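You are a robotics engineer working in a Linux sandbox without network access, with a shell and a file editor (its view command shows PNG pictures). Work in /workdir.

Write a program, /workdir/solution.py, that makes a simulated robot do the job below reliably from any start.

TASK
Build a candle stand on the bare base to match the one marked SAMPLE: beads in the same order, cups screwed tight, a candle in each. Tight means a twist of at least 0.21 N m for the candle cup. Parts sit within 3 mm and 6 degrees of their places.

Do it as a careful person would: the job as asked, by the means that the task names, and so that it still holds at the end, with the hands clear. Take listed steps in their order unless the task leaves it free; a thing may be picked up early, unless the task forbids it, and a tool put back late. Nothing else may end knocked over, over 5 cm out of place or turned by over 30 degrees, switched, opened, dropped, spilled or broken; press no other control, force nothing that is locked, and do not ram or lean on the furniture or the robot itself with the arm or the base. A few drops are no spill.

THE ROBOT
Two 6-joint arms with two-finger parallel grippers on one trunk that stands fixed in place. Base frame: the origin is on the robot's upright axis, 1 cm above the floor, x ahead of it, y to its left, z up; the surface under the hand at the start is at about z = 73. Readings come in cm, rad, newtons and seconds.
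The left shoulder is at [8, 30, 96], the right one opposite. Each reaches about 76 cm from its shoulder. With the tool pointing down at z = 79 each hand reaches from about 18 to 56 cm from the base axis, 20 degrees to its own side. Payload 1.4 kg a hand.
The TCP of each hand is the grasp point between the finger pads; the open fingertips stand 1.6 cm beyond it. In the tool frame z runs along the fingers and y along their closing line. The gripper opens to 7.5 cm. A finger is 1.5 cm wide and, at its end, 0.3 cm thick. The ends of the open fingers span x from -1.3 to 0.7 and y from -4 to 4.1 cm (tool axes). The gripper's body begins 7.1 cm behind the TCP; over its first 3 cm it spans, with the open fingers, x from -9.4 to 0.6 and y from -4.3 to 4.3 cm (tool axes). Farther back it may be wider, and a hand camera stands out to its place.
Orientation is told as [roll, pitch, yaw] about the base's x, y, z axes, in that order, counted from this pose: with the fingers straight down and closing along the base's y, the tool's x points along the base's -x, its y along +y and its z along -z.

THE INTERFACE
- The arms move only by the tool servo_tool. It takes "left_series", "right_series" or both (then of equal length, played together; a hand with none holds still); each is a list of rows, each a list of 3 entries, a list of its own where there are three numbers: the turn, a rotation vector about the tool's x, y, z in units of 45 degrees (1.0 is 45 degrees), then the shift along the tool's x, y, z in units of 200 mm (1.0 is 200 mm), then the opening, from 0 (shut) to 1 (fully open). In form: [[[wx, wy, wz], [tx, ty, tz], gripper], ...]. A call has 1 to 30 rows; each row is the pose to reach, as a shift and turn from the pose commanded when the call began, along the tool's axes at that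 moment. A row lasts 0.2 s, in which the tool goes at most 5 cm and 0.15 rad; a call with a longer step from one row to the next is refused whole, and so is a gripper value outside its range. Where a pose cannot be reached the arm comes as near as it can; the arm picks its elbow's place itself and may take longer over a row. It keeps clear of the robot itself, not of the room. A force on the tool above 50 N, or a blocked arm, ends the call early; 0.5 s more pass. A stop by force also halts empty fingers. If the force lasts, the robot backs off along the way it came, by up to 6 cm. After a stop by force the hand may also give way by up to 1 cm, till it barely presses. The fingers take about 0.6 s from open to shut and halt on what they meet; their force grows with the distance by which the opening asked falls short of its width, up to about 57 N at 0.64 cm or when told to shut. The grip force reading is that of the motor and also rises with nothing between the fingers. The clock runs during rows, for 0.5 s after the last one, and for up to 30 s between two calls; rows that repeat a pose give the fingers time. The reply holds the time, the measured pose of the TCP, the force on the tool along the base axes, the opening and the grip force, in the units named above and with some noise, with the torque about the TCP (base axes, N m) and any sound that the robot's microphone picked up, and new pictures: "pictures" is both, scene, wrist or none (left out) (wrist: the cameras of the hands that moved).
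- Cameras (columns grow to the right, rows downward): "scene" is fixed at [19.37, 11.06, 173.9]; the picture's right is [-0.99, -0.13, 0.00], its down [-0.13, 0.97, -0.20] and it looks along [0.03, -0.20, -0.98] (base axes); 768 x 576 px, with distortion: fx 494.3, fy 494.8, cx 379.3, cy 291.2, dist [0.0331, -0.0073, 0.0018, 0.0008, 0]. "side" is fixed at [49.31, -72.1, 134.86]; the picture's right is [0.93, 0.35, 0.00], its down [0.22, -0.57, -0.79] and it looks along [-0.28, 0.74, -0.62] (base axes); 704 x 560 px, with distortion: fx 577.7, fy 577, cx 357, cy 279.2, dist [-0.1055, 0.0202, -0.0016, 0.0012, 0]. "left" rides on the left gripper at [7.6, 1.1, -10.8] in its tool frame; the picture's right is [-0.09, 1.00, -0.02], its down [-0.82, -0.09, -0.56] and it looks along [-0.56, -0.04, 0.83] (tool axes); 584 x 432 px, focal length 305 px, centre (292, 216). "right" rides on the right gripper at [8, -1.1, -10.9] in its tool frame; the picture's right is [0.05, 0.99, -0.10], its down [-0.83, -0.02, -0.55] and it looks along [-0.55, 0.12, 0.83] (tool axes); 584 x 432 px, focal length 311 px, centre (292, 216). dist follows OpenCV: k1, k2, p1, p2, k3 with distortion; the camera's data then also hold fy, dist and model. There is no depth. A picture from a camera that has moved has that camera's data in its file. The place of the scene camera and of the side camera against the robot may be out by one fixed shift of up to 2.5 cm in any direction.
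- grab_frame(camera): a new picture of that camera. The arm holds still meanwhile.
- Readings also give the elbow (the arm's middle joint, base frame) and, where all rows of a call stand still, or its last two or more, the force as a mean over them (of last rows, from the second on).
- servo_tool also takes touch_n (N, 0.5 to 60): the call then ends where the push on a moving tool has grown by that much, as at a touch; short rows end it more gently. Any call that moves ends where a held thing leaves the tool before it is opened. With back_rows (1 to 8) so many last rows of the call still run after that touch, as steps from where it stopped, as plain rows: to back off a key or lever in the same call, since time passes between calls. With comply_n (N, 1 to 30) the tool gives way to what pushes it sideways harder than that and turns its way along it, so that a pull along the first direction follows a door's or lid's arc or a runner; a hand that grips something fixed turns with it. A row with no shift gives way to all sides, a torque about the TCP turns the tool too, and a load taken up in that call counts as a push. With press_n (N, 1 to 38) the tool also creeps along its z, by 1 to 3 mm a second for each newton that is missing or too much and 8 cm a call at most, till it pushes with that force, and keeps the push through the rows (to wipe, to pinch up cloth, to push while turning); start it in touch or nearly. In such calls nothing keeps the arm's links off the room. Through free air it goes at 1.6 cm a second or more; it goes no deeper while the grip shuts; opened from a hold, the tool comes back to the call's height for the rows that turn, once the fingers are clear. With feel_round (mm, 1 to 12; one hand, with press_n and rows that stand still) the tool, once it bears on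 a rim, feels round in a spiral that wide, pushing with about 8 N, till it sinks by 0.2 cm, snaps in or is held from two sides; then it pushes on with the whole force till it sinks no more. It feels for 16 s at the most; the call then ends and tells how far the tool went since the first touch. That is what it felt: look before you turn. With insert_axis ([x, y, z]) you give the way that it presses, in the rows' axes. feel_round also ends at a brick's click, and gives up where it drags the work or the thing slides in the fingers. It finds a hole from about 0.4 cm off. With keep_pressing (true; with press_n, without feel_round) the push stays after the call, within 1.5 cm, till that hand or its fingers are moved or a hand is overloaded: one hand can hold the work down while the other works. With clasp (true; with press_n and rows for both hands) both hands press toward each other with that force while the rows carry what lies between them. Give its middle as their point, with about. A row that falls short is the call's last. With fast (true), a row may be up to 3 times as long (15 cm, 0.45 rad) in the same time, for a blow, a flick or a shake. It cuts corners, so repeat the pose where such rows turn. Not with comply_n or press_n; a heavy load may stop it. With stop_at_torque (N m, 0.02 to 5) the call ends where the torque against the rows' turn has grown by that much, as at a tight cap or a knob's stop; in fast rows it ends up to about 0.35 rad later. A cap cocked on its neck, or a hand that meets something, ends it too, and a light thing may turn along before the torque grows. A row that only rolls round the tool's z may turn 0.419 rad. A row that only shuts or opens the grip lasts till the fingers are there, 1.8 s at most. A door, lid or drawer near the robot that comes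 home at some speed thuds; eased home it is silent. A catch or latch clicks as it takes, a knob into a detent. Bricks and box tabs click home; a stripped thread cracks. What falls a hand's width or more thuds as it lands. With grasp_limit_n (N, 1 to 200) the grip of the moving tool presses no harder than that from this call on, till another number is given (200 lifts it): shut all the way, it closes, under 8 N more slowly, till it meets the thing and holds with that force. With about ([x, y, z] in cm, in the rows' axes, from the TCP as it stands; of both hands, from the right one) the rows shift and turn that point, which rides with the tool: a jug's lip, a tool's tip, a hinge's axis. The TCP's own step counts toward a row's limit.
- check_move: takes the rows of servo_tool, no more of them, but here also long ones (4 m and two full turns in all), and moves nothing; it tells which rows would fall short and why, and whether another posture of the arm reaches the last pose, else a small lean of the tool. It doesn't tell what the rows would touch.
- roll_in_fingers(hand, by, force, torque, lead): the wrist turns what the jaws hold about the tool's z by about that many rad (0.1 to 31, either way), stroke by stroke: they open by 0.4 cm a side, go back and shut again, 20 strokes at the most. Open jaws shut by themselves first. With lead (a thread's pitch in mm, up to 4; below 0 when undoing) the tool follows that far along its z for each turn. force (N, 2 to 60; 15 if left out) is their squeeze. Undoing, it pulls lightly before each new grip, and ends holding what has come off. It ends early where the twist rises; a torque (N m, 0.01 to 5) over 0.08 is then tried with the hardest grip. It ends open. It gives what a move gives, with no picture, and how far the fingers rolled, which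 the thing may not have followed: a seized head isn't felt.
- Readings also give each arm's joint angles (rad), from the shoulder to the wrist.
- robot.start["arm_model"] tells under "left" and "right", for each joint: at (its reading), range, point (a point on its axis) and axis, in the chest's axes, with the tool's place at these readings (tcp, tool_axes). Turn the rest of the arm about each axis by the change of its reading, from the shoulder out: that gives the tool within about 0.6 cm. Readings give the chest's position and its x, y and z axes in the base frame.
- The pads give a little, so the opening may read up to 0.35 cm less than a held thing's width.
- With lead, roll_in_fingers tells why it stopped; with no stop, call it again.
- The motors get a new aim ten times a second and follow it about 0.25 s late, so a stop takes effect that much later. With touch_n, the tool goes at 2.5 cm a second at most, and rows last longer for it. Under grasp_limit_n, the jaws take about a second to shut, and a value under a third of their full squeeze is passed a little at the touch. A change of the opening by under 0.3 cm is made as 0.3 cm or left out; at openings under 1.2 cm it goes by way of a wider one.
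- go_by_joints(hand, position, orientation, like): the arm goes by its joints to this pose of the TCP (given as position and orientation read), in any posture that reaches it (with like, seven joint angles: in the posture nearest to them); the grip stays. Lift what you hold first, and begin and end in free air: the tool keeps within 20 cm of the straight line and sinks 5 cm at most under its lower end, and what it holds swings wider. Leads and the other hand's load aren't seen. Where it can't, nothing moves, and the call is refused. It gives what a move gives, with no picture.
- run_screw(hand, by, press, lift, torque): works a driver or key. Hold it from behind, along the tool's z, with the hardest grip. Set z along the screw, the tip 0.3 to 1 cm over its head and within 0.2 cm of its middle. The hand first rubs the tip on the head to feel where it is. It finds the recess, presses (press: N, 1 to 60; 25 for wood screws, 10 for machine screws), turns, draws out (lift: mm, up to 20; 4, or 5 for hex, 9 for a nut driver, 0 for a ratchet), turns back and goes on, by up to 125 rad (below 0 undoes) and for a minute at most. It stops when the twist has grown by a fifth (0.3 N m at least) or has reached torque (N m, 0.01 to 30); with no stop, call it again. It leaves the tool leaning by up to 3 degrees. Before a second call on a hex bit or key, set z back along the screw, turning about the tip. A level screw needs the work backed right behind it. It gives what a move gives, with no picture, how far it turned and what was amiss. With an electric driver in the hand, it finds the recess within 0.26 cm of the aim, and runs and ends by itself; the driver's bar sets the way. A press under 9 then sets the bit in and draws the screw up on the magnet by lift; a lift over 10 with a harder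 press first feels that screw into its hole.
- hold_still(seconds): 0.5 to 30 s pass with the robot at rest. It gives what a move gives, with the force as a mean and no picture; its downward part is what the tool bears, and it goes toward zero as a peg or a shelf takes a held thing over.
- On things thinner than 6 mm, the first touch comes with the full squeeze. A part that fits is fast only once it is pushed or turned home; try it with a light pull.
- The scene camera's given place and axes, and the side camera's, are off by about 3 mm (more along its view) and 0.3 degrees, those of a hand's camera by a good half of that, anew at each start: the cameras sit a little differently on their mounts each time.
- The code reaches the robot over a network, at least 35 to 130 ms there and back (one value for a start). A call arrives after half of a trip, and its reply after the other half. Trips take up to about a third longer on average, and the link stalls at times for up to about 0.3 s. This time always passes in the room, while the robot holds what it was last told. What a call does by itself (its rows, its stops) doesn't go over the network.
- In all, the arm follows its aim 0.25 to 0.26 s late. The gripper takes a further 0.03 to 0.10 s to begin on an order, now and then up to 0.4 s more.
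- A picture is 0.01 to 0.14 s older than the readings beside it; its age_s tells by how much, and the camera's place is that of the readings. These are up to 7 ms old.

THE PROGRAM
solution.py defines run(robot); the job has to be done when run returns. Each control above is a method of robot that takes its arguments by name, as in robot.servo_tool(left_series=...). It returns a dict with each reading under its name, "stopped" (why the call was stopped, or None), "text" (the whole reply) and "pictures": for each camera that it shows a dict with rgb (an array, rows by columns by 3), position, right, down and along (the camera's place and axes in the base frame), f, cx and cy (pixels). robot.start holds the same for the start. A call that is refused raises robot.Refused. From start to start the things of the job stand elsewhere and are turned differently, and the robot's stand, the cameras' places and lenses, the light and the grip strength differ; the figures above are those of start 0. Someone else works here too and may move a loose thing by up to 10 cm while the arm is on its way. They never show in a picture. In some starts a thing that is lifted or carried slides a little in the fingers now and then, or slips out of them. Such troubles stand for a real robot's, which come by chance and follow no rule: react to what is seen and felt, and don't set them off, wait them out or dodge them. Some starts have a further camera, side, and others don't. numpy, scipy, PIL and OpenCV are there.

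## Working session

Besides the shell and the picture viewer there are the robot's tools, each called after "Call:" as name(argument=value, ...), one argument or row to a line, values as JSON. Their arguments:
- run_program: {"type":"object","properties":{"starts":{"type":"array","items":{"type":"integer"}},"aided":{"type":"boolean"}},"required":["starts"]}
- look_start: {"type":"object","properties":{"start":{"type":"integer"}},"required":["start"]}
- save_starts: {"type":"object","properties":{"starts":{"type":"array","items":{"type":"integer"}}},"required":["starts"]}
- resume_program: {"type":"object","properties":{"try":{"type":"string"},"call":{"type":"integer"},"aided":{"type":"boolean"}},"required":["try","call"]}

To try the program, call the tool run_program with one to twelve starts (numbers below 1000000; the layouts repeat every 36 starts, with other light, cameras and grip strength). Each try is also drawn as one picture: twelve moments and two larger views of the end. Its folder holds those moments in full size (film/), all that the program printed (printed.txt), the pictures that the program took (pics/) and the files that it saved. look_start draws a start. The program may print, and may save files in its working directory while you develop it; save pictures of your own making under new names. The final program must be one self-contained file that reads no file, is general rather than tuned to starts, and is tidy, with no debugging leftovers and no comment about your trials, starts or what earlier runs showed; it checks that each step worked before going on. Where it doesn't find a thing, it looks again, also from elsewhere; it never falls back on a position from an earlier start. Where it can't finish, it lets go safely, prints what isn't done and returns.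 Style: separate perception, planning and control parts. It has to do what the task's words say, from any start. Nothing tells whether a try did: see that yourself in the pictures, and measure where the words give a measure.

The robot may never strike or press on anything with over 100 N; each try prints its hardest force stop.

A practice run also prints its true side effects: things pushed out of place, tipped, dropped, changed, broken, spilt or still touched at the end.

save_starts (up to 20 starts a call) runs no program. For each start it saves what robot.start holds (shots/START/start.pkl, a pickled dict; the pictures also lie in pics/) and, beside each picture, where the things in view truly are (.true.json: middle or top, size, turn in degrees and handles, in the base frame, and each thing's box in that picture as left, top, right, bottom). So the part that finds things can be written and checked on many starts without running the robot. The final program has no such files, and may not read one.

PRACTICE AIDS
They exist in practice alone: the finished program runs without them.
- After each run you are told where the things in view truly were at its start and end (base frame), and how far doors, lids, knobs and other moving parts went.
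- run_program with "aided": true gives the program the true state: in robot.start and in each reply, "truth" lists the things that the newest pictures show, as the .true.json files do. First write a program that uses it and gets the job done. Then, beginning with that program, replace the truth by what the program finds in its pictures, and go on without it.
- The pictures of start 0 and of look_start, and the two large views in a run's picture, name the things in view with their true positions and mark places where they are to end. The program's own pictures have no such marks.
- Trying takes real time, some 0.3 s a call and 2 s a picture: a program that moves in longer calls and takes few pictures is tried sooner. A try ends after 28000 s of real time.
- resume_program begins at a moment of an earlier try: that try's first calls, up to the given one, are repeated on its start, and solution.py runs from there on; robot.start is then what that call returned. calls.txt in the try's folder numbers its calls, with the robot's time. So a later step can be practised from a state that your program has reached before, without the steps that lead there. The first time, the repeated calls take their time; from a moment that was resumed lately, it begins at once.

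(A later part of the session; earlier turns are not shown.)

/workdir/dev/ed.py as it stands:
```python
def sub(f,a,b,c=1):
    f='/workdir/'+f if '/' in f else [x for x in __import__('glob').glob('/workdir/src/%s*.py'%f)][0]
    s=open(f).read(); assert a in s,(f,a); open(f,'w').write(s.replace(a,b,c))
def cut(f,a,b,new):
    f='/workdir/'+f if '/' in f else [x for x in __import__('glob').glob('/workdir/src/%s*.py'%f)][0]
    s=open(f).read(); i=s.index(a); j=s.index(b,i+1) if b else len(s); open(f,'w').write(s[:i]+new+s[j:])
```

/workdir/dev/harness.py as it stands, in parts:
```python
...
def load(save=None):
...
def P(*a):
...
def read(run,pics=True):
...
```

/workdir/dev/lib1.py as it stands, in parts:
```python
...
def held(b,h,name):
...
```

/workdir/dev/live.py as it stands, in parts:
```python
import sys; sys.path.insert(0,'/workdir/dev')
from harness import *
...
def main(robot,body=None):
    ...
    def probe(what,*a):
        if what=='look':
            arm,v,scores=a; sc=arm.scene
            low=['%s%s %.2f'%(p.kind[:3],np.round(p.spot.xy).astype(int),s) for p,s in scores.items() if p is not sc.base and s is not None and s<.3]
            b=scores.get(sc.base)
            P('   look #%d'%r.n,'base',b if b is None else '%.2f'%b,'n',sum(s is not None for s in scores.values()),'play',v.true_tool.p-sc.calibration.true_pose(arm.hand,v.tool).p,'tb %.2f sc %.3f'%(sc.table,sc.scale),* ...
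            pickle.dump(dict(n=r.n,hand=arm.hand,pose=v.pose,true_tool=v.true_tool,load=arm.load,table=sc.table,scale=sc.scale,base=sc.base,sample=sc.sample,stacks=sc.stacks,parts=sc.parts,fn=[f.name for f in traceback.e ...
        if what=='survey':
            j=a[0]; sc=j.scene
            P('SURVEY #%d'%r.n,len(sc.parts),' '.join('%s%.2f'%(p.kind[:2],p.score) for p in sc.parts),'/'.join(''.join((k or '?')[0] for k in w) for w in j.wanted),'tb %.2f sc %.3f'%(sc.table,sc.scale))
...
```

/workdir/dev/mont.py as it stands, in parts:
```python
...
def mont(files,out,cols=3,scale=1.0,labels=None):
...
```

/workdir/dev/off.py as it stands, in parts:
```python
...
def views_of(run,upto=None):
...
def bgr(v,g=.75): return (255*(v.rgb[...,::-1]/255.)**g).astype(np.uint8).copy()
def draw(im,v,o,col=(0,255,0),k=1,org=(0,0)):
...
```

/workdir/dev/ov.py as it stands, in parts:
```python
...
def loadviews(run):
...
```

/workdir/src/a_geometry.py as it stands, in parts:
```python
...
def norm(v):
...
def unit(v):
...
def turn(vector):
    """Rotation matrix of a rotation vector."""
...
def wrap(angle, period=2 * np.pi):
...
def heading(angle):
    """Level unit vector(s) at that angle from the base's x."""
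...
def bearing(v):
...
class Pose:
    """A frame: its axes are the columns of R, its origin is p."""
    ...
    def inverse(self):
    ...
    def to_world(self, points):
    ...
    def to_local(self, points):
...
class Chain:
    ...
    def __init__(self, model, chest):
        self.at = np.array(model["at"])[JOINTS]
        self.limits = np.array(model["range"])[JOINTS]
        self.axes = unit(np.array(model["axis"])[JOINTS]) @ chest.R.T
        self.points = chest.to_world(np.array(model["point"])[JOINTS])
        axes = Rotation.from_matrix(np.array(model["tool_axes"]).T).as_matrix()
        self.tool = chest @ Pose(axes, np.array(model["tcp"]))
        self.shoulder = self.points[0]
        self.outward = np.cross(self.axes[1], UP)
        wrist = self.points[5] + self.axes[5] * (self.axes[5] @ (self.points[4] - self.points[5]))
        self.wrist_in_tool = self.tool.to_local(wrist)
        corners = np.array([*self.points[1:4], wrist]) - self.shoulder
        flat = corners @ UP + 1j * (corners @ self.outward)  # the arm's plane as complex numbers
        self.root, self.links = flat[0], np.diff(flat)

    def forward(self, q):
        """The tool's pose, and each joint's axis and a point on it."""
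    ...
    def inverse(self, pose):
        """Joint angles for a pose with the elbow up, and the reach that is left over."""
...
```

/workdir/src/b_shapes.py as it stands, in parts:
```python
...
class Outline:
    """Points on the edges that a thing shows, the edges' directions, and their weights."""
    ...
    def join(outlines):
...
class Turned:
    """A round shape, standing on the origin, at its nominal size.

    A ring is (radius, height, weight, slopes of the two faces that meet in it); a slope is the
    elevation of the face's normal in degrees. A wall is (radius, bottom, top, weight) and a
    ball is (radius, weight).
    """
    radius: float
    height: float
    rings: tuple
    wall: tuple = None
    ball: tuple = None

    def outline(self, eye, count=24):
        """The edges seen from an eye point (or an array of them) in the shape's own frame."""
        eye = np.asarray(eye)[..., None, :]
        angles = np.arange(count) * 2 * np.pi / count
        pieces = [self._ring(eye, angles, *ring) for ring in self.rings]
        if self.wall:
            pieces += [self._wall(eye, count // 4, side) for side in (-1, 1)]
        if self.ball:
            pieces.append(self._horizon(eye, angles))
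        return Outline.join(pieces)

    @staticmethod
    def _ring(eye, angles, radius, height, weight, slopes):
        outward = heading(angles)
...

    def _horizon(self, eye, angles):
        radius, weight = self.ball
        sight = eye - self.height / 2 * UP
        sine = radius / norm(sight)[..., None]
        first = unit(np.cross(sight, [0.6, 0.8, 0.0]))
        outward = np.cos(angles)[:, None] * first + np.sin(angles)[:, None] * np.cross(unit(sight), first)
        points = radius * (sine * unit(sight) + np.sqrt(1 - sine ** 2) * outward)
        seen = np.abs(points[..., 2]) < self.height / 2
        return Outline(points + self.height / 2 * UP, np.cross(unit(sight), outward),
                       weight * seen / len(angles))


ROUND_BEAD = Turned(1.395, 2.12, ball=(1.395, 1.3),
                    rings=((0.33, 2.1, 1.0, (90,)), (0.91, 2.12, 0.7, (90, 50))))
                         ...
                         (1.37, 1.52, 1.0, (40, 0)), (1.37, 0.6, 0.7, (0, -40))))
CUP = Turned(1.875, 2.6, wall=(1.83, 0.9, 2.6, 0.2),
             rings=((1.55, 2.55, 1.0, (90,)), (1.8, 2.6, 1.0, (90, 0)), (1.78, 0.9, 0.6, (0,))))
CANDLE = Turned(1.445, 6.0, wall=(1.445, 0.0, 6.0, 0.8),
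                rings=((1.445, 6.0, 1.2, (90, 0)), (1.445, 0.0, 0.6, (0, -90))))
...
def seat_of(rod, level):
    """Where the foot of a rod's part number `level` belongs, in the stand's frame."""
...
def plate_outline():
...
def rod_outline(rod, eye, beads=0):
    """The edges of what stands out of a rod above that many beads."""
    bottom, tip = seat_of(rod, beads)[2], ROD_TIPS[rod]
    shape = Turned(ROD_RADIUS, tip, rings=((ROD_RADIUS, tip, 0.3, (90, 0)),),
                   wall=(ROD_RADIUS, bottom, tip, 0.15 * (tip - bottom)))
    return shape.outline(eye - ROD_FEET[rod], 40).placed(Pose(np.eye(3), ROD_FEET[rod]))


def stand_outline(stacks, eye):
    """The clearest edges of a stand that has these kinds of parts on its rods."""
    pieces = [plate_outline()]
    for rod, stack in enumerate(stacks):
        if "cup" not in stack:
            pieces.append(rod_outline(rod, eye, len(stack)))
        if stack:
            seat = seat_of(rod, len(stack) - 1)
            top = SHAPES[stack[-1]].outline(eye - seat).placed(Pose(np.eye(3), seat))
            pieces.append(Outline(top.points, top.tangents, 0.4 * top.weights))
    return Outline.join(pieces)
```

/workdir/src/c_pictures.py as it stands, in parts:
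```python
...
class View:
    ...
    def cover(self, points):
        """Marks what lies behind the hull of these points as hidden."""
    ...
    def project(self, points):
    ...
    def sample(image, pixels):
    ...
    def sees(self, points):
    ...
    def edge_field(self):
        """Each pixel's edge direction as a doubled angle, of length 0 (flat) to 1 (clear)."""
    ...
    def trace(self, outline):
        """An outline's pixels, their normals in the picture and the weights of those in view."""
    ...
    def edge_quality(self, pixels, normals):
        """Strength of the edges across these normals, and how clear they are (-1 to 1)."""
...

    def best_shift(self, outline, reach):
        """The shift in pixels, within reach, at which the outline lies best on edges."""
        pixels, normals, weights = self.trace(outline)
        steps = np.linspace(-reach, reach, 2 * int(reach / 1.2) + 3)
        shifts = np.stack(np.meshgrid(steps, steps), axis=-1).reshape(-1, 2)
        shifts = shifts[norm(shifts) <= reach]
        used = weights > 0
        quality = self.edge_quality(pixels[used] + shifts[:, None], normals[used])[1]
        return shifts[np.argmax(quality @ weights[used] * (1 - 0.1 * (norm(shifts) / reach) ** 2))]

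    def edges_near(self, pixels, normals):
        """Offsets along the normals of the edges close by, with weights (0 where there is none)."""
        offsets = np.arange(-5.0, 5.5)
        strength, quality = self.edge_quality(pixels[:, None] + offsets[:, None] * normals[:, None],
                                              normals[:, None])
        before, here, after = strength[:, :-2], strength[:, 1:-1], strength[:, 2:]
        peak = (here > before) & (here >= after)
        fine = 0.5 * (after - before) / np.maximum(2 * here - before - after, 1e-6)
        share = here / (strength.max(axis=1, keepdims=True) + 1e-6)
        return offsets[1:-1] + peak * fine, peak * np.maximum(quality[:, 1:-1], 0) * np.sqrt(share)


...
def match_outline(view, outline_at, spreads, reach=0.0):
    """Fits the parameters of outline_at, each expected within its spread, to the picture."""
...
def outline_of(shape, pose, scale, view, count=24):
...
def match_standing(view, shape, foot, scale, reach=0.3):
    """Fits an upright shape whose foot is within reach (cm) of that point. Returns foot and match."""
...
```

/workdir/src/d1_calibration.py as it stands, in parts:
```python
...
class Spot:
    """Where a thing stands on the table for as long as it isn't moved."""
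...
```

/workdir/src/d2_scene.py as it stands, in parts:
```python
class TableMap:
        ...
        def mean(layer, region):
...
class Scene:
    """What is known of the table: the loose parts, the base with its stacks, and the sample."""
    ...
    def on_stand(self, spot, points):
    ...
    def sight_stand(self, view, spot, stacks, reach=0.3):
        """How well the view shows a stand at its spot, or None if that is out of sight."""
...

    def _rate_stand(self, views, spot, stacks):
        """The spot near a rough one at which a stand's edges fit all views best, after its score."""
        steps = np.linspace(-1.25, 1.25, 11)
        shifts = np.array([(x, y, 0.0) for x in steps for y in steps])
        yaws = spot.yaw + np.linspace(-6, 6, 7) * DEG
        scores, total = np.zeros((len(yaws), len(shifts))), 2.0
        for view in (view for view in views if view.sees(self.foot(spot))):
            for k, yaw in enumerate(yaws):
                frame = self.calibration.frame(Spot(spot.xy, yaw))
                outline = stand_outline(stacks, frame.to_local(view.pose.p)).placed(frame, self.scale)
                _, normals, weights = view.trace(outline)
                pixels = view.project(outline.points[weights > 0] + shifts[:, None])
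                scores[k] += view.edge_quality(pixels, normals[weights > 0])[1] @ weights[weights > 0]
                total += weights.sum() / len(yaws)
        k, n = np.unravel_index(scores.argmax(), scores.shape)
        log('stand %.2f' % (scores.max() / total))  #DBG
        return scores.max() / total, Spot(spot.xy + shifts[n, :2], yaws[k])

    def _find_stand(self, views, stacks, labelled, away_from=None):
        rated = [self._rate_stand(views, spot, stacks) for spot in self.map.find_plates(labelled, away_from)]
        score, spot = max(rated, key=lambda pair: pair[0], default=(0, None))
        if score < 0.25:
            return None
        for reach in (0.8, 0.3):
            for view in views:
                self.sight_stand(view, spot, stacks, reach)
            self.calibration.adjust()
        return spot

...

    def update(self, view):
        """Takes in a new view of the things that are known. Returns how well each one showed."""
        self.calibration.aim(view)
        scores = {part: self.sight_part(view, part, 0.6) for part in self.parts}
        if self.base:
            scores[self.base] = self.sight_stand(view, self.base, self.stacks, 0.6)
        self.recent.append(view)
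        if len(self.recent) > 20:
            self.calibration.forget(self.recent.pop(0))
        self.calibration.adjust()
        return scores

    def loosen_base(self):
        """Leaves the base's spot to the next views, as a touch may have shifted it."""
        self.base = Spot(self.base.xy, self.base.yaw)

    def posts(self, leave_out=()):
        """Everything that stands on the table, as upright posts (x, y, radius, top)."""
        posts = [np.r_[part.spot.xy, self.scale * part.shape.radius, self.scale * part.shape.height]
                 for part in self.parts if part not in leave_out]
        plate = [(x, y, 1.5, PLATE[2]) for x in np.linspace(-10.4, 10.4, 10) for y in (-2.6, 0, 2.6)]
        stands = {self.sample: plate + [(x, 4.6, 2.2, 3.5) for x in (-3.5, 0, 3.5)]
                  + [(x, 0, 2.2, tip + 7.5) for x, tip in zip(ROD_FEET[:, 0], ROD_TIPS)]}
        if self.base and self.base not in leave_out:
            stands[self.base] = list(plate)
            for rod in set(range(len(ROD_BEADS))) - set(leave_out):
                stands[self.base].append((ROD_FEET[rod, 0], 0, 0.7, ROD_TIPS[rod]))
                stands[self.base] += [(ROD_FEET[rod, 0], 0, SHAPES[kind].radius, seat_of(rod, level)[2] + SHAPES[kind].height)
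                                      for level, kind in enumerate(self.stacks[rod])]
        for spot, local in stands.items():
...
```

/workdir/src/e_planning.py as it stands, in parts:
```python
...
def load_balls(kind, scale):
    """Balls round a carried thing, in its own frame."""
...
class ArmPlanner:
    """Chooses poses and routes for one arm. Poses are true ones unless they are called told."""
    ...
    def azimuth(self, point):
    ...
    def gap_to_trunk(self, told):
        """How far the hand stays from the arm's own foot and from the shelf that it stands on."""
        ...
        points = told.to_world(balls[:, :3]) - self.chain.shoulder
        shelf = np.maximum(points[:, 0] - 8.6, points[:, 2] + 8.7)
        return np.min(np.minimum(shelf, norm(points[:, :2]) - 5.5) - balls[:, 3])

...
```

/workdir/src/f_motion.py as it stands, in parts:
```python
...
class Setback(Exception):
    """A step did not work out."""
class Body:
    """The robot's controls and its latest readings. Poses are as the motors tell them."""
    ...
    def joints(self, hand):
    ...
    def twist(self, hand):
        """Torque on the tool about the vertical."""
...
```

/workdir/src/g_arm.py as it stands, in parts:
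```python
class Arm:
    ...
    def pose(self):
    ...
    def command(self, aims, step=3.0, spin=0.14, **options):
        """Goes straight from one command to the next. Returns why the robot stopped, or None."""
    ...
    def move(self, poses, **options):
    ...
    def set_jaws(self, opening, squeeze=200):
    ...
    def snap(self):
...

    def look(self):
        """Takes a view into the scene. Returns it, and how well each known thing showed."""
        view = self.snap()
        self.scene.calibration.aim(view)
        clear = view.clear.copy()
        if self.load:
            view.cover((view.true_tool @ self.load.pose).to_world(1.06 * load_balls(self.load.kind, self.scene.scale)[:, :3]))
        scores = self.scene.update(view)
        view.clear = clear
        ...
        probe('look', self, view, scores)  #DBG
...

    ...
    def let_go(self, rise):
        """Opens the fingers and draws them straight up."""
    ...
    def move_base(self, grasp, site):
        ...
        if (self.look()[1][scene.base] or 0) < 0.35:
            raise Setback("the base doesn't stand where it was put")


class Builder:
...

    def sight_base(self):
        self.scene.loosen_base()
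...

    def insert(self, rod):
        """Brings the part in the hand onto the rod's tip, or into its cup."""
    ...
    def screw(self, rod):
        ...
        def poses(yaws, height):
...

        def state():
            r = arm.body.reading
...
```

View /workdir/view/a.png

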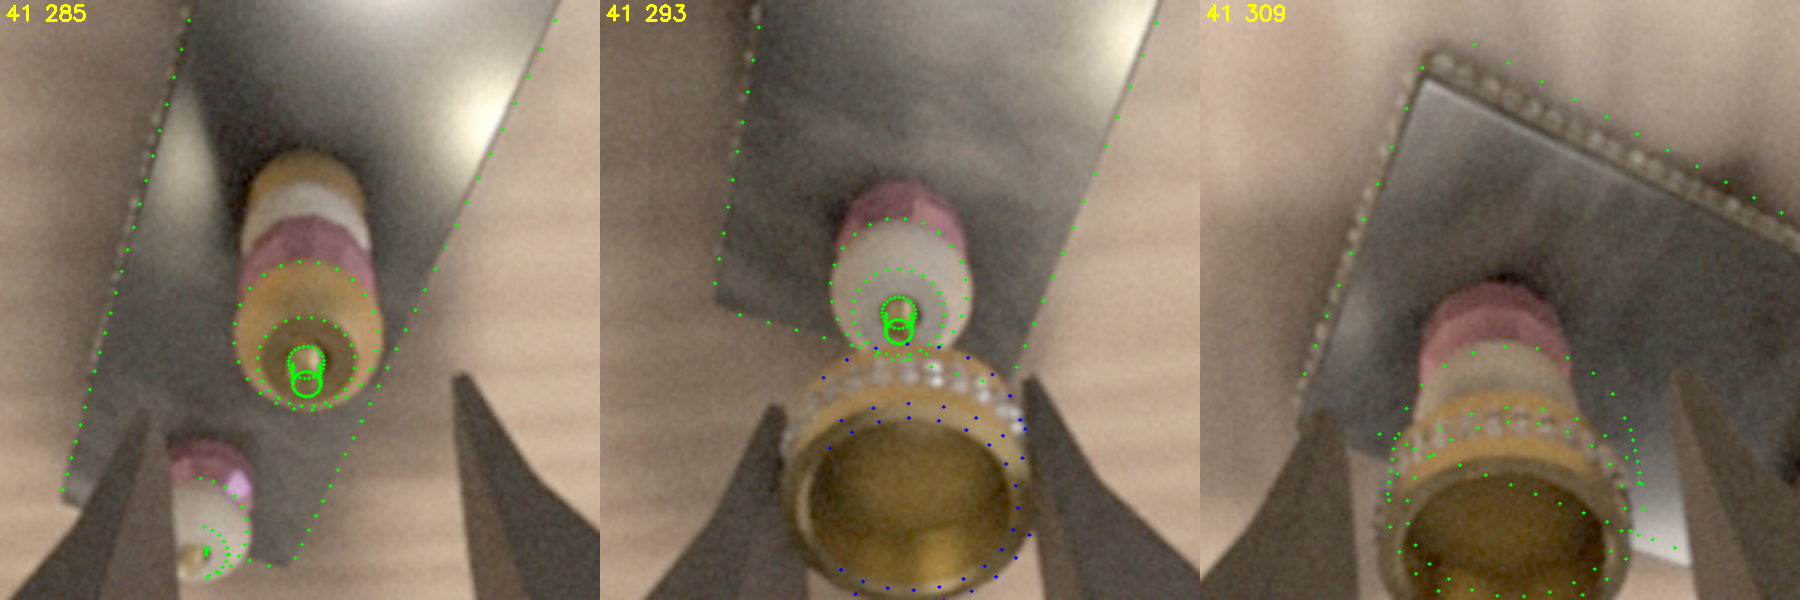

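```bash
cd /workdir && cat > dev/t15.py <<'E'
from ov import *
ims=[];lab=[]
C=[]
for r in ['runs/011_start44','runs/013_start41','runs/011_start41']:
    V,L=loadviews(r)
    for v in V.values():
        d=v.d; s=d['scale']
        feet=[np.r_[p.spot.xy,d['table']] for p in d['parts'] if p.kind=='cup']
        fr=Pose(turn(d['sample'].yaw*UP),np.r_[d['sample'].xy,d['table']]); feet+=[fr.to_world(s*seat_of(k,ROD_BEADS[k])) for k in range(3)]
        for f in feet:
            o=outline_of(CUP,Pose(np.eye(3),f),s,v)
            if v.sees(o.points).mean()>.9: C.append((norm(f-v.pose.p),np.arcsin(unit(v.pose.p-f-1.5*UP)[2])/DEG,r,v,f))
C.sort(key=lambda c:c[0])
for D,el,r,v,f in C[:8]:
    c=v.project(f+1.4*UP); h=int(2.7*v.focal/(D-1.5)); x,y=(c-h).astype(int); k=440/(2*h)
    im=cv2.resize(cv2.copyMakeBorder(bgr(v,.6),99,99,99,99,0)[y+99:y+99+2*h,x+99:x+99+2*h],(440,440),interpolation=cv2.INTER_CUBIC)
    draw(im,v,outline_of(CUP,Pose(np.eye(3),f),v.d['scale'],v),(255,255,0),k,(x,y)); ims.append(im); lab.append('%s %d D%.0f el%.0f'%(r[-2:],v.n,D,el))
mont(ims,'view/a.png',4,1,lab)
E
python3 dev/t15.py
```

```text
(no output)
```

View /workdir/view/a.png

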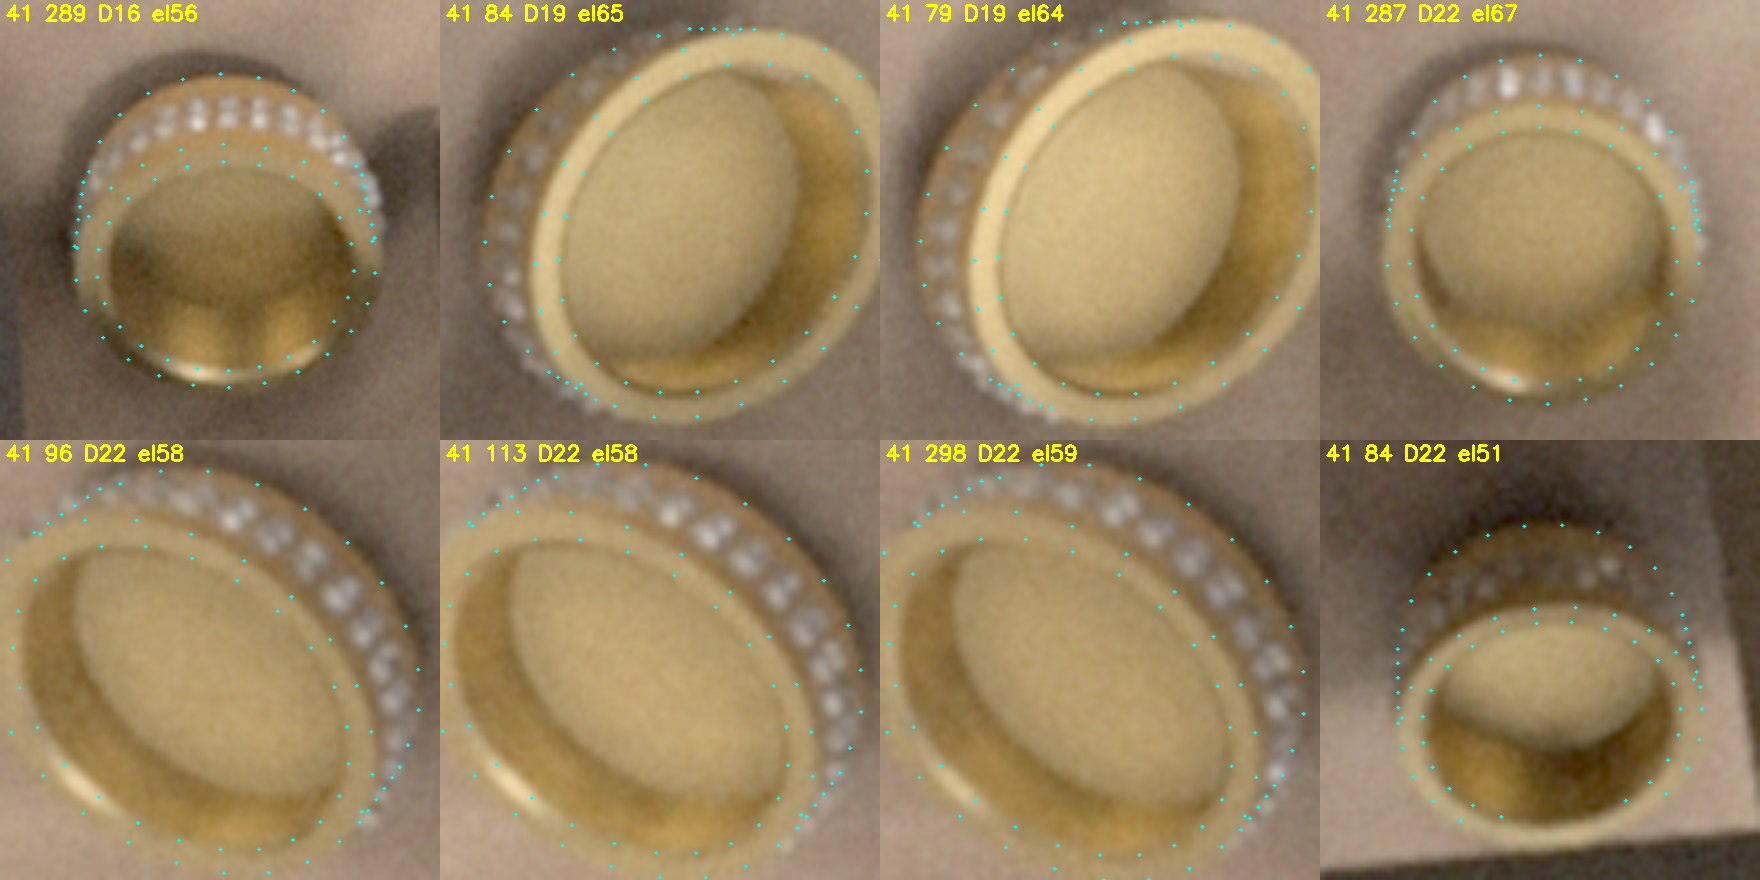

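```bash
cd /workdir && python3 - <<'E'
import sys; sys.path.insert(0,'/workdir/dev')
from ed import *
sub('b_','''A wall is (radius, bottom, top, weight) and a
    ball is (radius, weight).''','''A wall is (radius, bottom, top, weight), a ball is
    (radius, weight) and a hollow is (radius, height of its floor, weight).''')
sub('b_','    ball: tuple = None\n','    ball: tuple = None\n    hollow: tuple = None\n')
sub('b_','''        return Outline.join(pieces)

    @staticmethod
    def _ring''','''        if self.hollow:
            pieces.append(self._floor(eye, angles))
        return Outline.join(pieces)

    @staticmethod
    def _ring''')
sub('b_','    def _horizon(','''    def _floor(self, eye, angles):
        radius, floor, weight = self.hollow
        ring = self._ring(eye, angles, radius, floor, weight, (90,))
        at_rim = ring.points + (eye - ring.points) * (self.height - floor) / np.maximum(eye[..., 2:] - floor, 0.1)
        return Outline(ring.points, ring.tangents, ring.weights * (norm(at_rim[..., :2]) < 0.92 * radius))

    def _horizon(''')
cut('b_','CUP = Turned','CANDLE = ','''CUP = Turned(1.875, 2.6, hollow=(1.5, 1.43, 1.0),
             rings=((1.5, 2.6, 1.0, (90,)), (1.8, 2.6, 1.0, (90, 0)), (1.8, 0.85, 1.0, (0,))))
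''')
E
cat > dev/t16.py <<'E'
from ov import *
def collect(runs,kind,D=27):
    C=[]
    for r in runs:
        V,L=loadviews(r)
        for v in V.values():
            d=v.d; s=d['scale']
            for f in [np.r_[p.spot.xy,d['table']] for p in d['parts'] if p.kind==kind]:
                o=outline_of(SHAPES[kind],Pose(np.eye(3),f),s,v)
                if v.sees(o.points).mean()>.9 and norm(f-v.pose.p)<D: C.append((v,f,s))
    return C
def fit(C,kind,make,p0):
    out=[]
    for v,f,s in C:
        f,m0=match_standing(v,SHAPES[kind],f,s,.3)
        m=match_outline(v,lambda c:outline_of(make(*(p0+c[2:])),Pose(np.eye(3),f+np.r_[c[:2],0]),s,v,64),[.3,.3]+[.15]*len(p0))
        out.append(np.r_[p0+m.change[2:],m0.score,m.score])
    out=np.array(out); print(kind,len(out)); print(np.percentile(out,[15,50,85],axis=0).round(3).tolist())
if __name__=='__main__':
    R=['runs/013_start44','runs/013_start41']
    fit(collect(R,'cup'),'cup',lambda a,b,c,d,e:Turned(1.875,2.6,hollow=(a,e,1.),rings=((a,2.6,1.,(90,)),(b,2.6,1.,(90,0)),(c,d,1.,(0,)))),np.array([1.5,1.8,1.8,.85,1.43]))
    for k in('pearl','metal'): fit(collect(R,k,22),k,lambda a,b,c,d:Turned(1.395,2.12,ball=(a,1.3),rings=((b,d,1.,(90,)),(c,d,.7,(90,50)))),np.array([1.395,.33,.91,2.11]))
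    fit(collect(R,'crystal',22),'crystal',lambda a,b,c,d,e:Turned(1.395,2.12,rings=((a,2.1,1.,(90,)),(b,2.12,.5,(90,40)),(c,d,1.,(40,0)),(c,e,.7,(0,-40)))),np.array([.33,.86,1.37,1.52,.6]))
    out=[]
    for r in R:
        V,L=loadviews(r)
        for v in V.values():
            d=v.d; s=d['scale']
            if not d['base']: continue
            fr=Pose(turn(d['base'].yaw*UP),np.r_[d['base'].xy,d['table']])
            if d['load']: v.cover((v.true_tool@d['load'].pose).to_world(load_balls(d['load'].kind,s)[:,:3]))
            for k in range(3):
                f=fr.to_world(s*ROD_FEET[k]); tip=f+s*ROD_TIPS[k]*UP
                if 'cup' in d['stacks'][k] or not v.sees(tip) or norm(tip-v.pose.p)>24 or unit(v.pose.p-tip)[2]>.92: continue
                m=match_outline(v,lambda c:outline_of(Turned(.25,1,rings=((.25+c[1],ROD_TIPS[k]+c[0],1.,(90,0)),)),Pose(np.eye(3),f+c[2]*unit(np.cross(UP,v.pose.p-tip))),s,v,32),[.5,.1,.2],3)
                if m.score>.5: out.append(np.r_[k,m.change,m.score])
    out=np.array(out)
    for k in range(3): print('rod',k,sum(out[:,0]==k),np.percentile(out[out[:,0]==k,1:],[15,50,85],axis=0).round(2).tolist())
E
python3 dev/t16.py
```

```text
cup 19
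[[1.512, 1.817, 1.748, 0.917, 1.206, 0.356, 0.461], [1.529, 1.832, 1.775, 0.962, 1.28, 0.389, 0.48], [1.548, 1.839, 1.812, 1.021, 1.351, 0.411, 0.636]]
pearl 13
[[1.372, 0.327, 0.913, 2.047, 0.606, 0.652], [1.387, 0.338, 0.923, 2.067, 0.669, 0.704], [1.393, 0.347, 0.97, 2.083, 0.805, 0.824]]
metal 10
[[1.376, 0.327, 0.88, 2.011, 0.539, 0.629], [1.378, 0.348, 0.903, 2.061, 0.635, 0.754], [1.388, 0.389, 0.916, 2.115, 0.712, 0.791]]
crystal 20
[[0.315, 0.836, 1.349, 1.558, 0.624, 0.599, 0.657], [0.33, 0.844, 1.363, 1.583, 0.655, 0.652, 0.712], [0.343, 0.855, 1.369, 1.598, 0.681, 0.713, 0.774]]
rod 0 4 [[-0.05, -0.07, -0.03, 0.5], [-0.01, -0.05, -0.01, 0.56], [0.02, -0.03, 0.0, 0.64]]
rod 1 16 [[-0.04, -0.06, -0.02, 0.57], [0.0, -0.06, -0.01, 0.78], [0.05, -0.04, -0.0, 0.97]]
rod 2 3 [[-0.16, -0.07, -0.04, 0.53], [-0.09, -0.06, -0.01, 0.59], [-0.0, -0.01, 0.01, 0.59]]
```

```bash
cd /workdir && cat > dev/t17.py <<'E'
from off import *
def series(run):
    L=read(run)
    class R: start=L[0][2]
    b=Body(R); out=[]
    for n,(name,kw,rep) in enumerate(L):
        if name!='servo_tool' or 'refused' in rep: continue
        h='left' if 'left_series' in kw else 'right'; rows=kw[h+'_series']; c=b.chains[h]
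        at=lambda r:b.command[h]@Pose(turn(np.array(r[0])*45*DEG),np.array(r[1])*20)
        prev=at(rows[-2]) if len(rows)>1 else b.command[h]
        b.command[h]=at(rows[-1]); b.reading.update(rep)
        if rep['stopped']: b.command[h]=b.pose(h)
        q=b.joints(h); t,ax,pt=c.forward(q); F=np.array(rep[h+'_force']); M=np.array(rep[h+'_wrist_torque'])
        tau=np.sum(ax*(M+np.cross((t.p-pt)/100,F)),1); qc=c.inverse(b.command[h])[0]
        out.append((n,h,(c.inverse(b.pose(h))[0]-qc)/DEG,tau,(qc-c.inverse(prev)[0])/DEG,F,M))
    return out
if __name__=='__main__':
  for run in ['runs/013_start41','runs/013_start44','runs/013_start0']:
    o=series(run)
    for h in HANDS:
        D=np.array([x[2] for x in o if x[1]==h]); T=np.array([x[3] for x in o if x[1]==h]); Vv=np.array([x[4] for x in o if x[1]==h])
        f=[np.polyfit(T[:,k],D[:,k],1) for k in range(6)]
        print(run[-2:],h,'deg/Nm',np.array([x[0] for x in f]),'off',np.array([x[1] for x in f]),'res',np.array([np.std(D[:,k]-np.polyval(f[k],T[:,k])) for k in range(6)]),'fric',np.array([np.median((-D[:,k]*np.sign(Vv[:,k]))[abs(Vv[:,k])>.5]) if (abs(Vv[:,k])>.5).any() else 0 for k in range(6)]))
  for run in ['runs/013_start41','runs/013_start44']:
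    for x in series(run):
        if abs(x[5][2])>6: print(x[0],x[5],end=';')
    print()
E
python3 dev/t17.py
```

```text
41 left deg/Nm [ 0.13  0.36  0.12 -0.03  0.35  0.05] off [ 0.15 -0.11  0.04  0.24  0.09  0.22] res [0.16 0.62 0.76 0.99 0.23 0.23] fric [0.3  0.4  0.17 0.15 0.2  0.09]
41 right deg/Nm [ 0.19  0.08  0.06  0.11 -0.26  1.56] off [ 0.09 -0.15  0.08 -0.05  0.04  0.1 ] res [0.17 0.4  0.49 0.41 0.18 0.21] fric [0.16 0.31 0.14 0.33 0.   0.21]
44 left deg/Nm [ 0.2   0.63 -0.02  0.05  0.5   0.16] off [ 0.09  0.2  -0.19 -0.04 -0.05  0.04] res [0.19 0.7  0.73 0.62 0.28 0.28] fric [0.13 0.37 0.34 0.16 0.   0.3 ]
44 right deg/Nm [ 0.4   0.03 -0.01  0.12 -0.49  0.21] off [ 0.    0.01  0.14 -0.11 -0.08  0.1 ] res [0.23 0.43 0.4  0.23 0.17 0.25] fric [0.26 0.17 0.05 0.13 0.   0.25]
t0 left deg/Nm [ 0.66 -0.44  0.14  0.    0.04  1.94] off [-0.05  0.13  0.01 -0.06 -0.05 -0.02] res [0.2  0.31 0.24 0.21 0.15 0.27] fric [0.21 0.37 0.15 0.2  0.   0.27]
t0 right deg/Nm [ 0.51 -0.21  0.13  0.07 -0.51  0.69] off [-0.05 -0.12 -0.06  0.16 -0.05  0.09] res [0.2  0.51 0.29 0.54 0.15 0.27] fric [0.25 0.34 0.27 0.19 0.   0.23]
57 [-12.3   6.3  -6.6];58 [-7.8  3.6 -7.3];59 [14.1 -7.1 -7.8];60 [10.8 -5.5 -7.9];61 [ 4.2  0.  -6.1];63 [-0.1 -1.6  6.6];
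57 [-4.1  3.1 -8. ];58 [-1.5  0.1 -8.9];59 [ 6.4 -2.9 -6.3];60 [-4.3  1.4 -6.6];
```

```bash
cd /workdir && python3 - <<'E'
import sys; sys.path.insert(0,'/workdir/dev')
from ed import *
cut('b_','ROUND_BEAD = ','CANDLE = ','''ROUND_BEAD = Turned(1.395, 2.12, ball=(1.385, 1.3),
                    rings=((0.34, 2.08, 1.0, (90,)), (0.915, 2.08, 0.7, (90, 50))))
CUT_BEAD = Turned(1.395, 2.12, wall=(1.365, 0.6, 1.52, 0.2),
                  rings=((0.33, 2.07, 1.0, (90,)), (0.845, 2.07, 0.5, (90, 40)),
                         (1.365, 1.52, 1.0, (40, 0)), (1.365, 0.6, 0.7, (0, -40))))
CUP = Turned(1.875, 2.6, hollow=(1.53, 1.3, 0.8),
             rings=((1.53, 2.6, 1.0, (90,)), (1.83, 2.6, 1.0, (90, 0)), (1.78, 0.95, 0.8, (0,))))
''')
cut('b_','def stand_outline',None,'''def unhidden(points, eye, discs):
    """Which points the eye sees past level discs (x, y, z, radius)."""
    rise = discs[:, 2] - points[:, 2:]
    crossing = points[:, None] + (eye - points)[:, None] * (rise / np.maximum(eye[2] - points[:, 2:], 0.1))[..., None]
    return ~np.any((rise > 0.15) & (norm(crossing[..., :2] - discs[:, :2]) < discs[:, 3]), axis=1)


def stand_outline(stacks, eye):
    """The edges of a stand that has these kinds of parts on its rods."""
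    pieces, discs = [plate_outline()], []
    for rod, stack in enumerate(stacks):
        if "cup" not in stack:
            pieces.append(rod_outline(rod, eye, len(stack)))
        for level, kind in enumerate(stack):
            seat, shape = seat_of(rod, level), SHAPES[kind]
            edges = shape.outline(eye - seat).placed(Pose(np.eye(3), seat))
            pieces.append(Outline(edges.points, edges.tangents, 0.4 * edges.weights))
            discs += [np.r_[seat + share * shape.height * UP, 0.9 * shape.radius]
                      for share in ((0.3, 0.5, 0.7) if kind in BEAD_TINTS else (0.2, 0.4, 0.6, 0.8, 1.0))]
    whole = Outline.join(pieces)
    shown = (whole.weights > 0) & unhidden(whole.points, eye, np.reshape(discs, (-1, 4)))
    return Outline(whole.points[shown], whole.tangents[shown], whole.weights[shown])
''')
sub('b_','rings=((ROD_RADIUS, tip, 0.3, (90, 0)),)','rings=((0.8 * ROD_RADIUS, tip, 0.3, (90, 0)),)')
sub('e_','np.maximum(points[:, 0] - 8.6, points[:, 2] + 8.7)','np.maximum(points[:, 0] - 10.3, points[:, 2] + 9.2)')
sub('e_','norm(points[:, :2]) - 5.5','norm(points[:, :2]) - 7.0')
cut('c_','    def best_shift(','    def edges_near','''    def best_shift(self, outline, reach):
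        """The shift in pixels, within reach, at which the outline lies best on edges, and how well."""
        pixels, normals, weights = self.trace(outline)
        steps = np.linspace(-reach, reach, 2 * int(reach / 1.2) + 3)
        shifts = np.stack(np.meshgrid(steps, steps), axis=-1).reshape(-1, 2)
        shifts = shifts[norm(shifts) <= reach]
        used = weights > 0
        quality = self.edge_quality(pixels[used] + shifts[:, None], normals[used])[1]
        fit = quality @ weights[used] * (1 - 0.1 * (norm(shifts) / reach) ** 2)
        return shifts[np.argmax(fit)]

'''.replace(', and how well.','.'))
cut('d2','    def _rate_stand(','    def _find_stand(','''    def search_stand(self, views, spot, stacks, reach=1.25, step=0.25):
        """The score and the spot, near a rough one, at which a stand's edges fit the views best."""
        steps = np.arange(-reach, reach + step / 2, step)
        shifts = np.array([(x, y, 0.0) for x in steps for y in steps])
        swings = np.linspace(-0.085, 0.085, 2 * int(0.7 * reach / step) + 1) * reach
        scores, total = np.zeros((len(swings), len(shifts))), 0.1 * len(views)
        frame = self.calibration.frame(spot)
        for view in views:
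            outline, edges = stand_outline(stacks, frame.to_local(view.pose.p) / self.scale), None
            for k, swing in enumerate(swings):
                placed = outline.placed(Pose(turn(swing * UP) @ frame.R, frame.p), self.scale)
                _, normals, weights = view.trace(placed)
                if weights.sum() > 0.6:
                    edges = view.edge_field() if edges is None else edges
                    met = view.sample(edges, view.project(placed.points[weights > 0] + shifts[:, None]))
                    wanted = heading(2 * bearing(normals))[:, :2] * weights[:, None]
                    scores[k] += np.einsum("spk,pk->s", met, wanted[weights > 0])
                    total += weights.sum() / len(swings)
        k, n = np.unravel_index(scores.argmax(), scores.shape)
        if len(views) > 1: log('stand %.2f' % (scores.max() / total))  #DBG
        return scores.max() / total, Spot(spot.xy + shifts[n, :2], spot.yaw + swings[k])

''')
sub('d2','self._rate_stand(','self.search_stand(')
cut('d2','    def update(self, view','        scores = {part','''    def update(self, view, base_shift=0.0):
        """Takes in a new view of the things that are known. Returns how well each one showed.

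        base_shift tells how far a touch may have moved the base.
        """
        self.calibration.aim(view)
        if base_shift:
            score, spot = self.search_stand([view], self.base, self.stacks, base_shift, 0.1)
            self.base = spot if score > 0.15 else self.base
''')
sub('d2','self.sight_stand(view, self.base, self.stacks, 0.6)','self.sight_stand(view, self.base, self.stacks, 0.2 if base_shift else 0.5)')
cut('d2','    def loosen_base','    def posts','')
sub('g_','def look(self):','def look(self, base_shift=0.0):')
sub('g_','self.scene.update(view)','self.scene.update(view, base_shift)')
cut('g_','''        view = self.snap()
        scene.calibration.aim(view)
        scene.base = scene._rate''','''            raise Setback("the base doesn't''','''        if (self.look(1.5)[1][scene.base] or 0) < 0.3:
''')
cut('g_','    def sight_base','            raise','''    def sight_base(self, shift=0.4):
        view, scores = self.arm.look(shift)
        if (scores[self.scene.base] or 0) < 0.27:
''')
cut('g_','        def state():',None,'''        def now():
            return wrap(bearing(-arm.pose.R[:, 0]) - self.planner.azimuth(arm.pose.p)) / DEG

        def note(what):
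            r = arm.body.reading
            probe('cup', what, now(), (arm.pose @ held.pose).p - scene.on_stand(scene.base, seat), r[arm.hand + '_force'], r[arm.hand + '_wrist_torque'], arm.pose.p)

        def regrip():
            arm.move(poses([now()], height))
            arm.set_jaws(arm.width + 1.8)
            arm.load = None
            arm.move(poses(np.linspace(now(), most, 12), height), spin=0.4, fast=True)
            self.sight_base(1.0)
            arm.move(poses([most], height))
            arm.set_jaws(0.0, 200)
            arm.load = held
            note('back')

        total, over = 0, 0
        log('  screw', yaw, most, least, height)
        arm.set_jaws(0.0, 200)
        for stroke in range(10):
            if rod == 0:
                for y in np.arange(yaw - 20, least - 1, -20):
                    arm.move(poses([y + 13, y + 6.5, y], height - (1.0 if total < 700 else 2.5)))
                    note('step')
                    over += abs(arm.body.twist(arm.hand)) > 0.45
                total += yaw - y
                if over > 3:
                    break
            else:
                yaws = np.linspace(yaw, least, int((yaw - least) / 7.5) + 2)
                arm.move(poses([yaw], height - (1.0 if total < 700 else 2.5)), step=0.7)
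                note('press')
                stopped = arm.command([arm.aim(p) for p in poses(yaws, height - (1.0 if total < 700 else 2.5))], stop_at_torque=0.3)
                note('stop' if stopped else 'full')
                total += yaw - now()
                if stopped and total > 700:
                    y0 = now()
                    for y in np.arange(y0, max(y0 - 30, -112), -5):
                        arm.move(poses([y], height - 2.5))
                        note('more')
                    break
            height = max(0.33 - total / 3600, 0)
            regrip()
            yaw = most
        log('  total', total)
        arm.move(poses([now()], height))
        arm.let_go(4)
        self.sight_base(1.5)
''')
sub('dev/live.py',"        if what=='survey':","""        if what=='cup':
            T=r.last.get('truth') or []; T=T['things'] if isinstance(T,dict) else T
            c=min([t for t in T if 'cup' in t['name']],key=lambda t:norm(a[5]-t['centre']),default=None); b=[t for t in T if 'bare' in t['name']]
            P('   cup #%d'%r.n,a[0],'%.0f'%a[1],a[2],a[3],a[4],*(['T',c['centre'][2],c['yaw'],c['tilt']] if c else []),*([b[0]['centre'][:2],b[0]['yaw']] if b else []))
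        if what=='survey':""")
E
cat > solution.py <<'E'
import sys; sys.path.insert(0,'/workdir/dev')
import live
from live import *
def body(r):
    j=Job(r)
    j.missing=lambda:[(rod,kind) for rod in (2,0) for kind in j.wanted[rod][len(j.scene.stacks[rod]):]]
    for k in range(3):
        try: return j.run()
        except Setback as e:
            P('SETBACK',e)
            if 'not where' not in str(e) or j.active.load: return
def run(robot): live.main(robot,body)
E
python3 - <<'E'
import sys; sys.path.insert(0,'/workdir/dev')
from ov import *
b,V,L=views_of('runs/012_start0'); sc=Scene(b.chains,74.)
o=pickle.load(open('runs/012_start0/body.pkl','rb'))
g=np.array([ArmPlanner(h,sc,m).gap_to_trunk(p) for h,p,t,m in o]); bad=np.array(['body' in x[2] for x in o])
print(g[bad].max(),np.sort(g[~bad])[:5])
V,L=loadviews('runs/013_start41'); print(type(L[-1][2]['truth']),len(L[-2][2]['truth']))
for n in (285,293,303,309):
    v=V[n]; d=v.d; sc.calibration.table,sc.calibration.scale=d['table'],d['scale']; t=time.time()
    s,sp=sc.search_stand([v],d['base'],d['stacks'],1.0,.1); print(n,s,sp.xy-d['base'].xy,(sp.yaw-d['base'].yaw)/DEG,time.time()-t,sc.sight_stand(v,sp,d['stacks'],.2))
E
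```

```text
2.425950117085514 [-1.78 -1.78 -1.47 -1.47  0.41]
<class 'list'> 16
285 0.537906503198122 [0. 0.] 0.0 0.10405707359313965 0.44856319828790003
293 0.5322343100747411 [0. 0.] 0.0 0.06382131576538086 0.43338658206731934
303 0.5031923465537677 [-0.1  0.1] 0.0 0.09927892684936523 0.4371991487064024
309 0.5097848505105721 [0.  0.4] 1.6233804195373318 0.0981605052947998 0.44195686778358373
```

```bash
cd /workdir && cat > dev/t18.py <<'E'
from ov import *
b,V,L=views_of('runs/012_start0'); sc=Scene(b.chains,74.)
o=pickle.load(open('runs/012_start0/body.pkl','rb'))
for h,p,t,m in o:
    g=ArmPlanner(h,sc,m).gap_to_trunk(p)
    if h=='right' and (('body' in t and g>.3) or ('body' not in t and g<.3)): print(p.p,'%.0f %.1f'%(bearing(-p.R[:,0])/DEG,g),t[-4:],end='; ')
E
python3 dev/t18.py
```

```text
[ 25. -42.  75.] -0 2.4 body; [ 22. -42.  79.] -90 0.6 body; [ 22. -42.  79.] 90 0.6 body; [ 20.5 -42.   84. ] -90 0.7 body; [ 14. -42.  89.] -90 -1.8 ok; [ 14. -42.  93.] -90 -1.8 ok; [ 25. -30.  75.] -0 1.7 body; [ 22. -30.  79.] -90 0.6 body; [ 22. -30.  79.] 90 0.6 body; [ 20.5 -30.   84. ] -90 0.7 body; [ 20.5 -30.   84. ] 90 0.7 body; [ 25. -18.  75.] -0 2.4 body; [ 22. -18.  79.] -90 0.6 body; [ 22. -18.  79.] 90 0.6 body; [ 20.5 -18.   84. ] 90 0.7 body; [25. -5. 75.] -0 2.4 body; [22. -5. 79.] 90 0.6 body; [20.5 -5.  84. ] 90 0.7 body; [25.  8. 75.] -0 2.4 body; [22.  8. 79.] 90 0.6 body; [20.5  8.  84. ] 90 0.7 body; 
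```

```bash
cd /workdir && python3 - <<'E'
import sys; sys.path.insert(0,'/workdir/dev')
from ed import *
sub('a_','self.shoulder = self.points[0]','self.shoulder = np.r_[self.points[0, :2], chest.p[2]]')
sub('e_','points[:, 2] + 9.2','points[:, 2] + 10.0')
E
python3 dev/t18.py
```

```text
[ 14. -42.  89.] -90 -1.8 ok; [ 14. -42.  93.] -90 -1.8 ok; 
```

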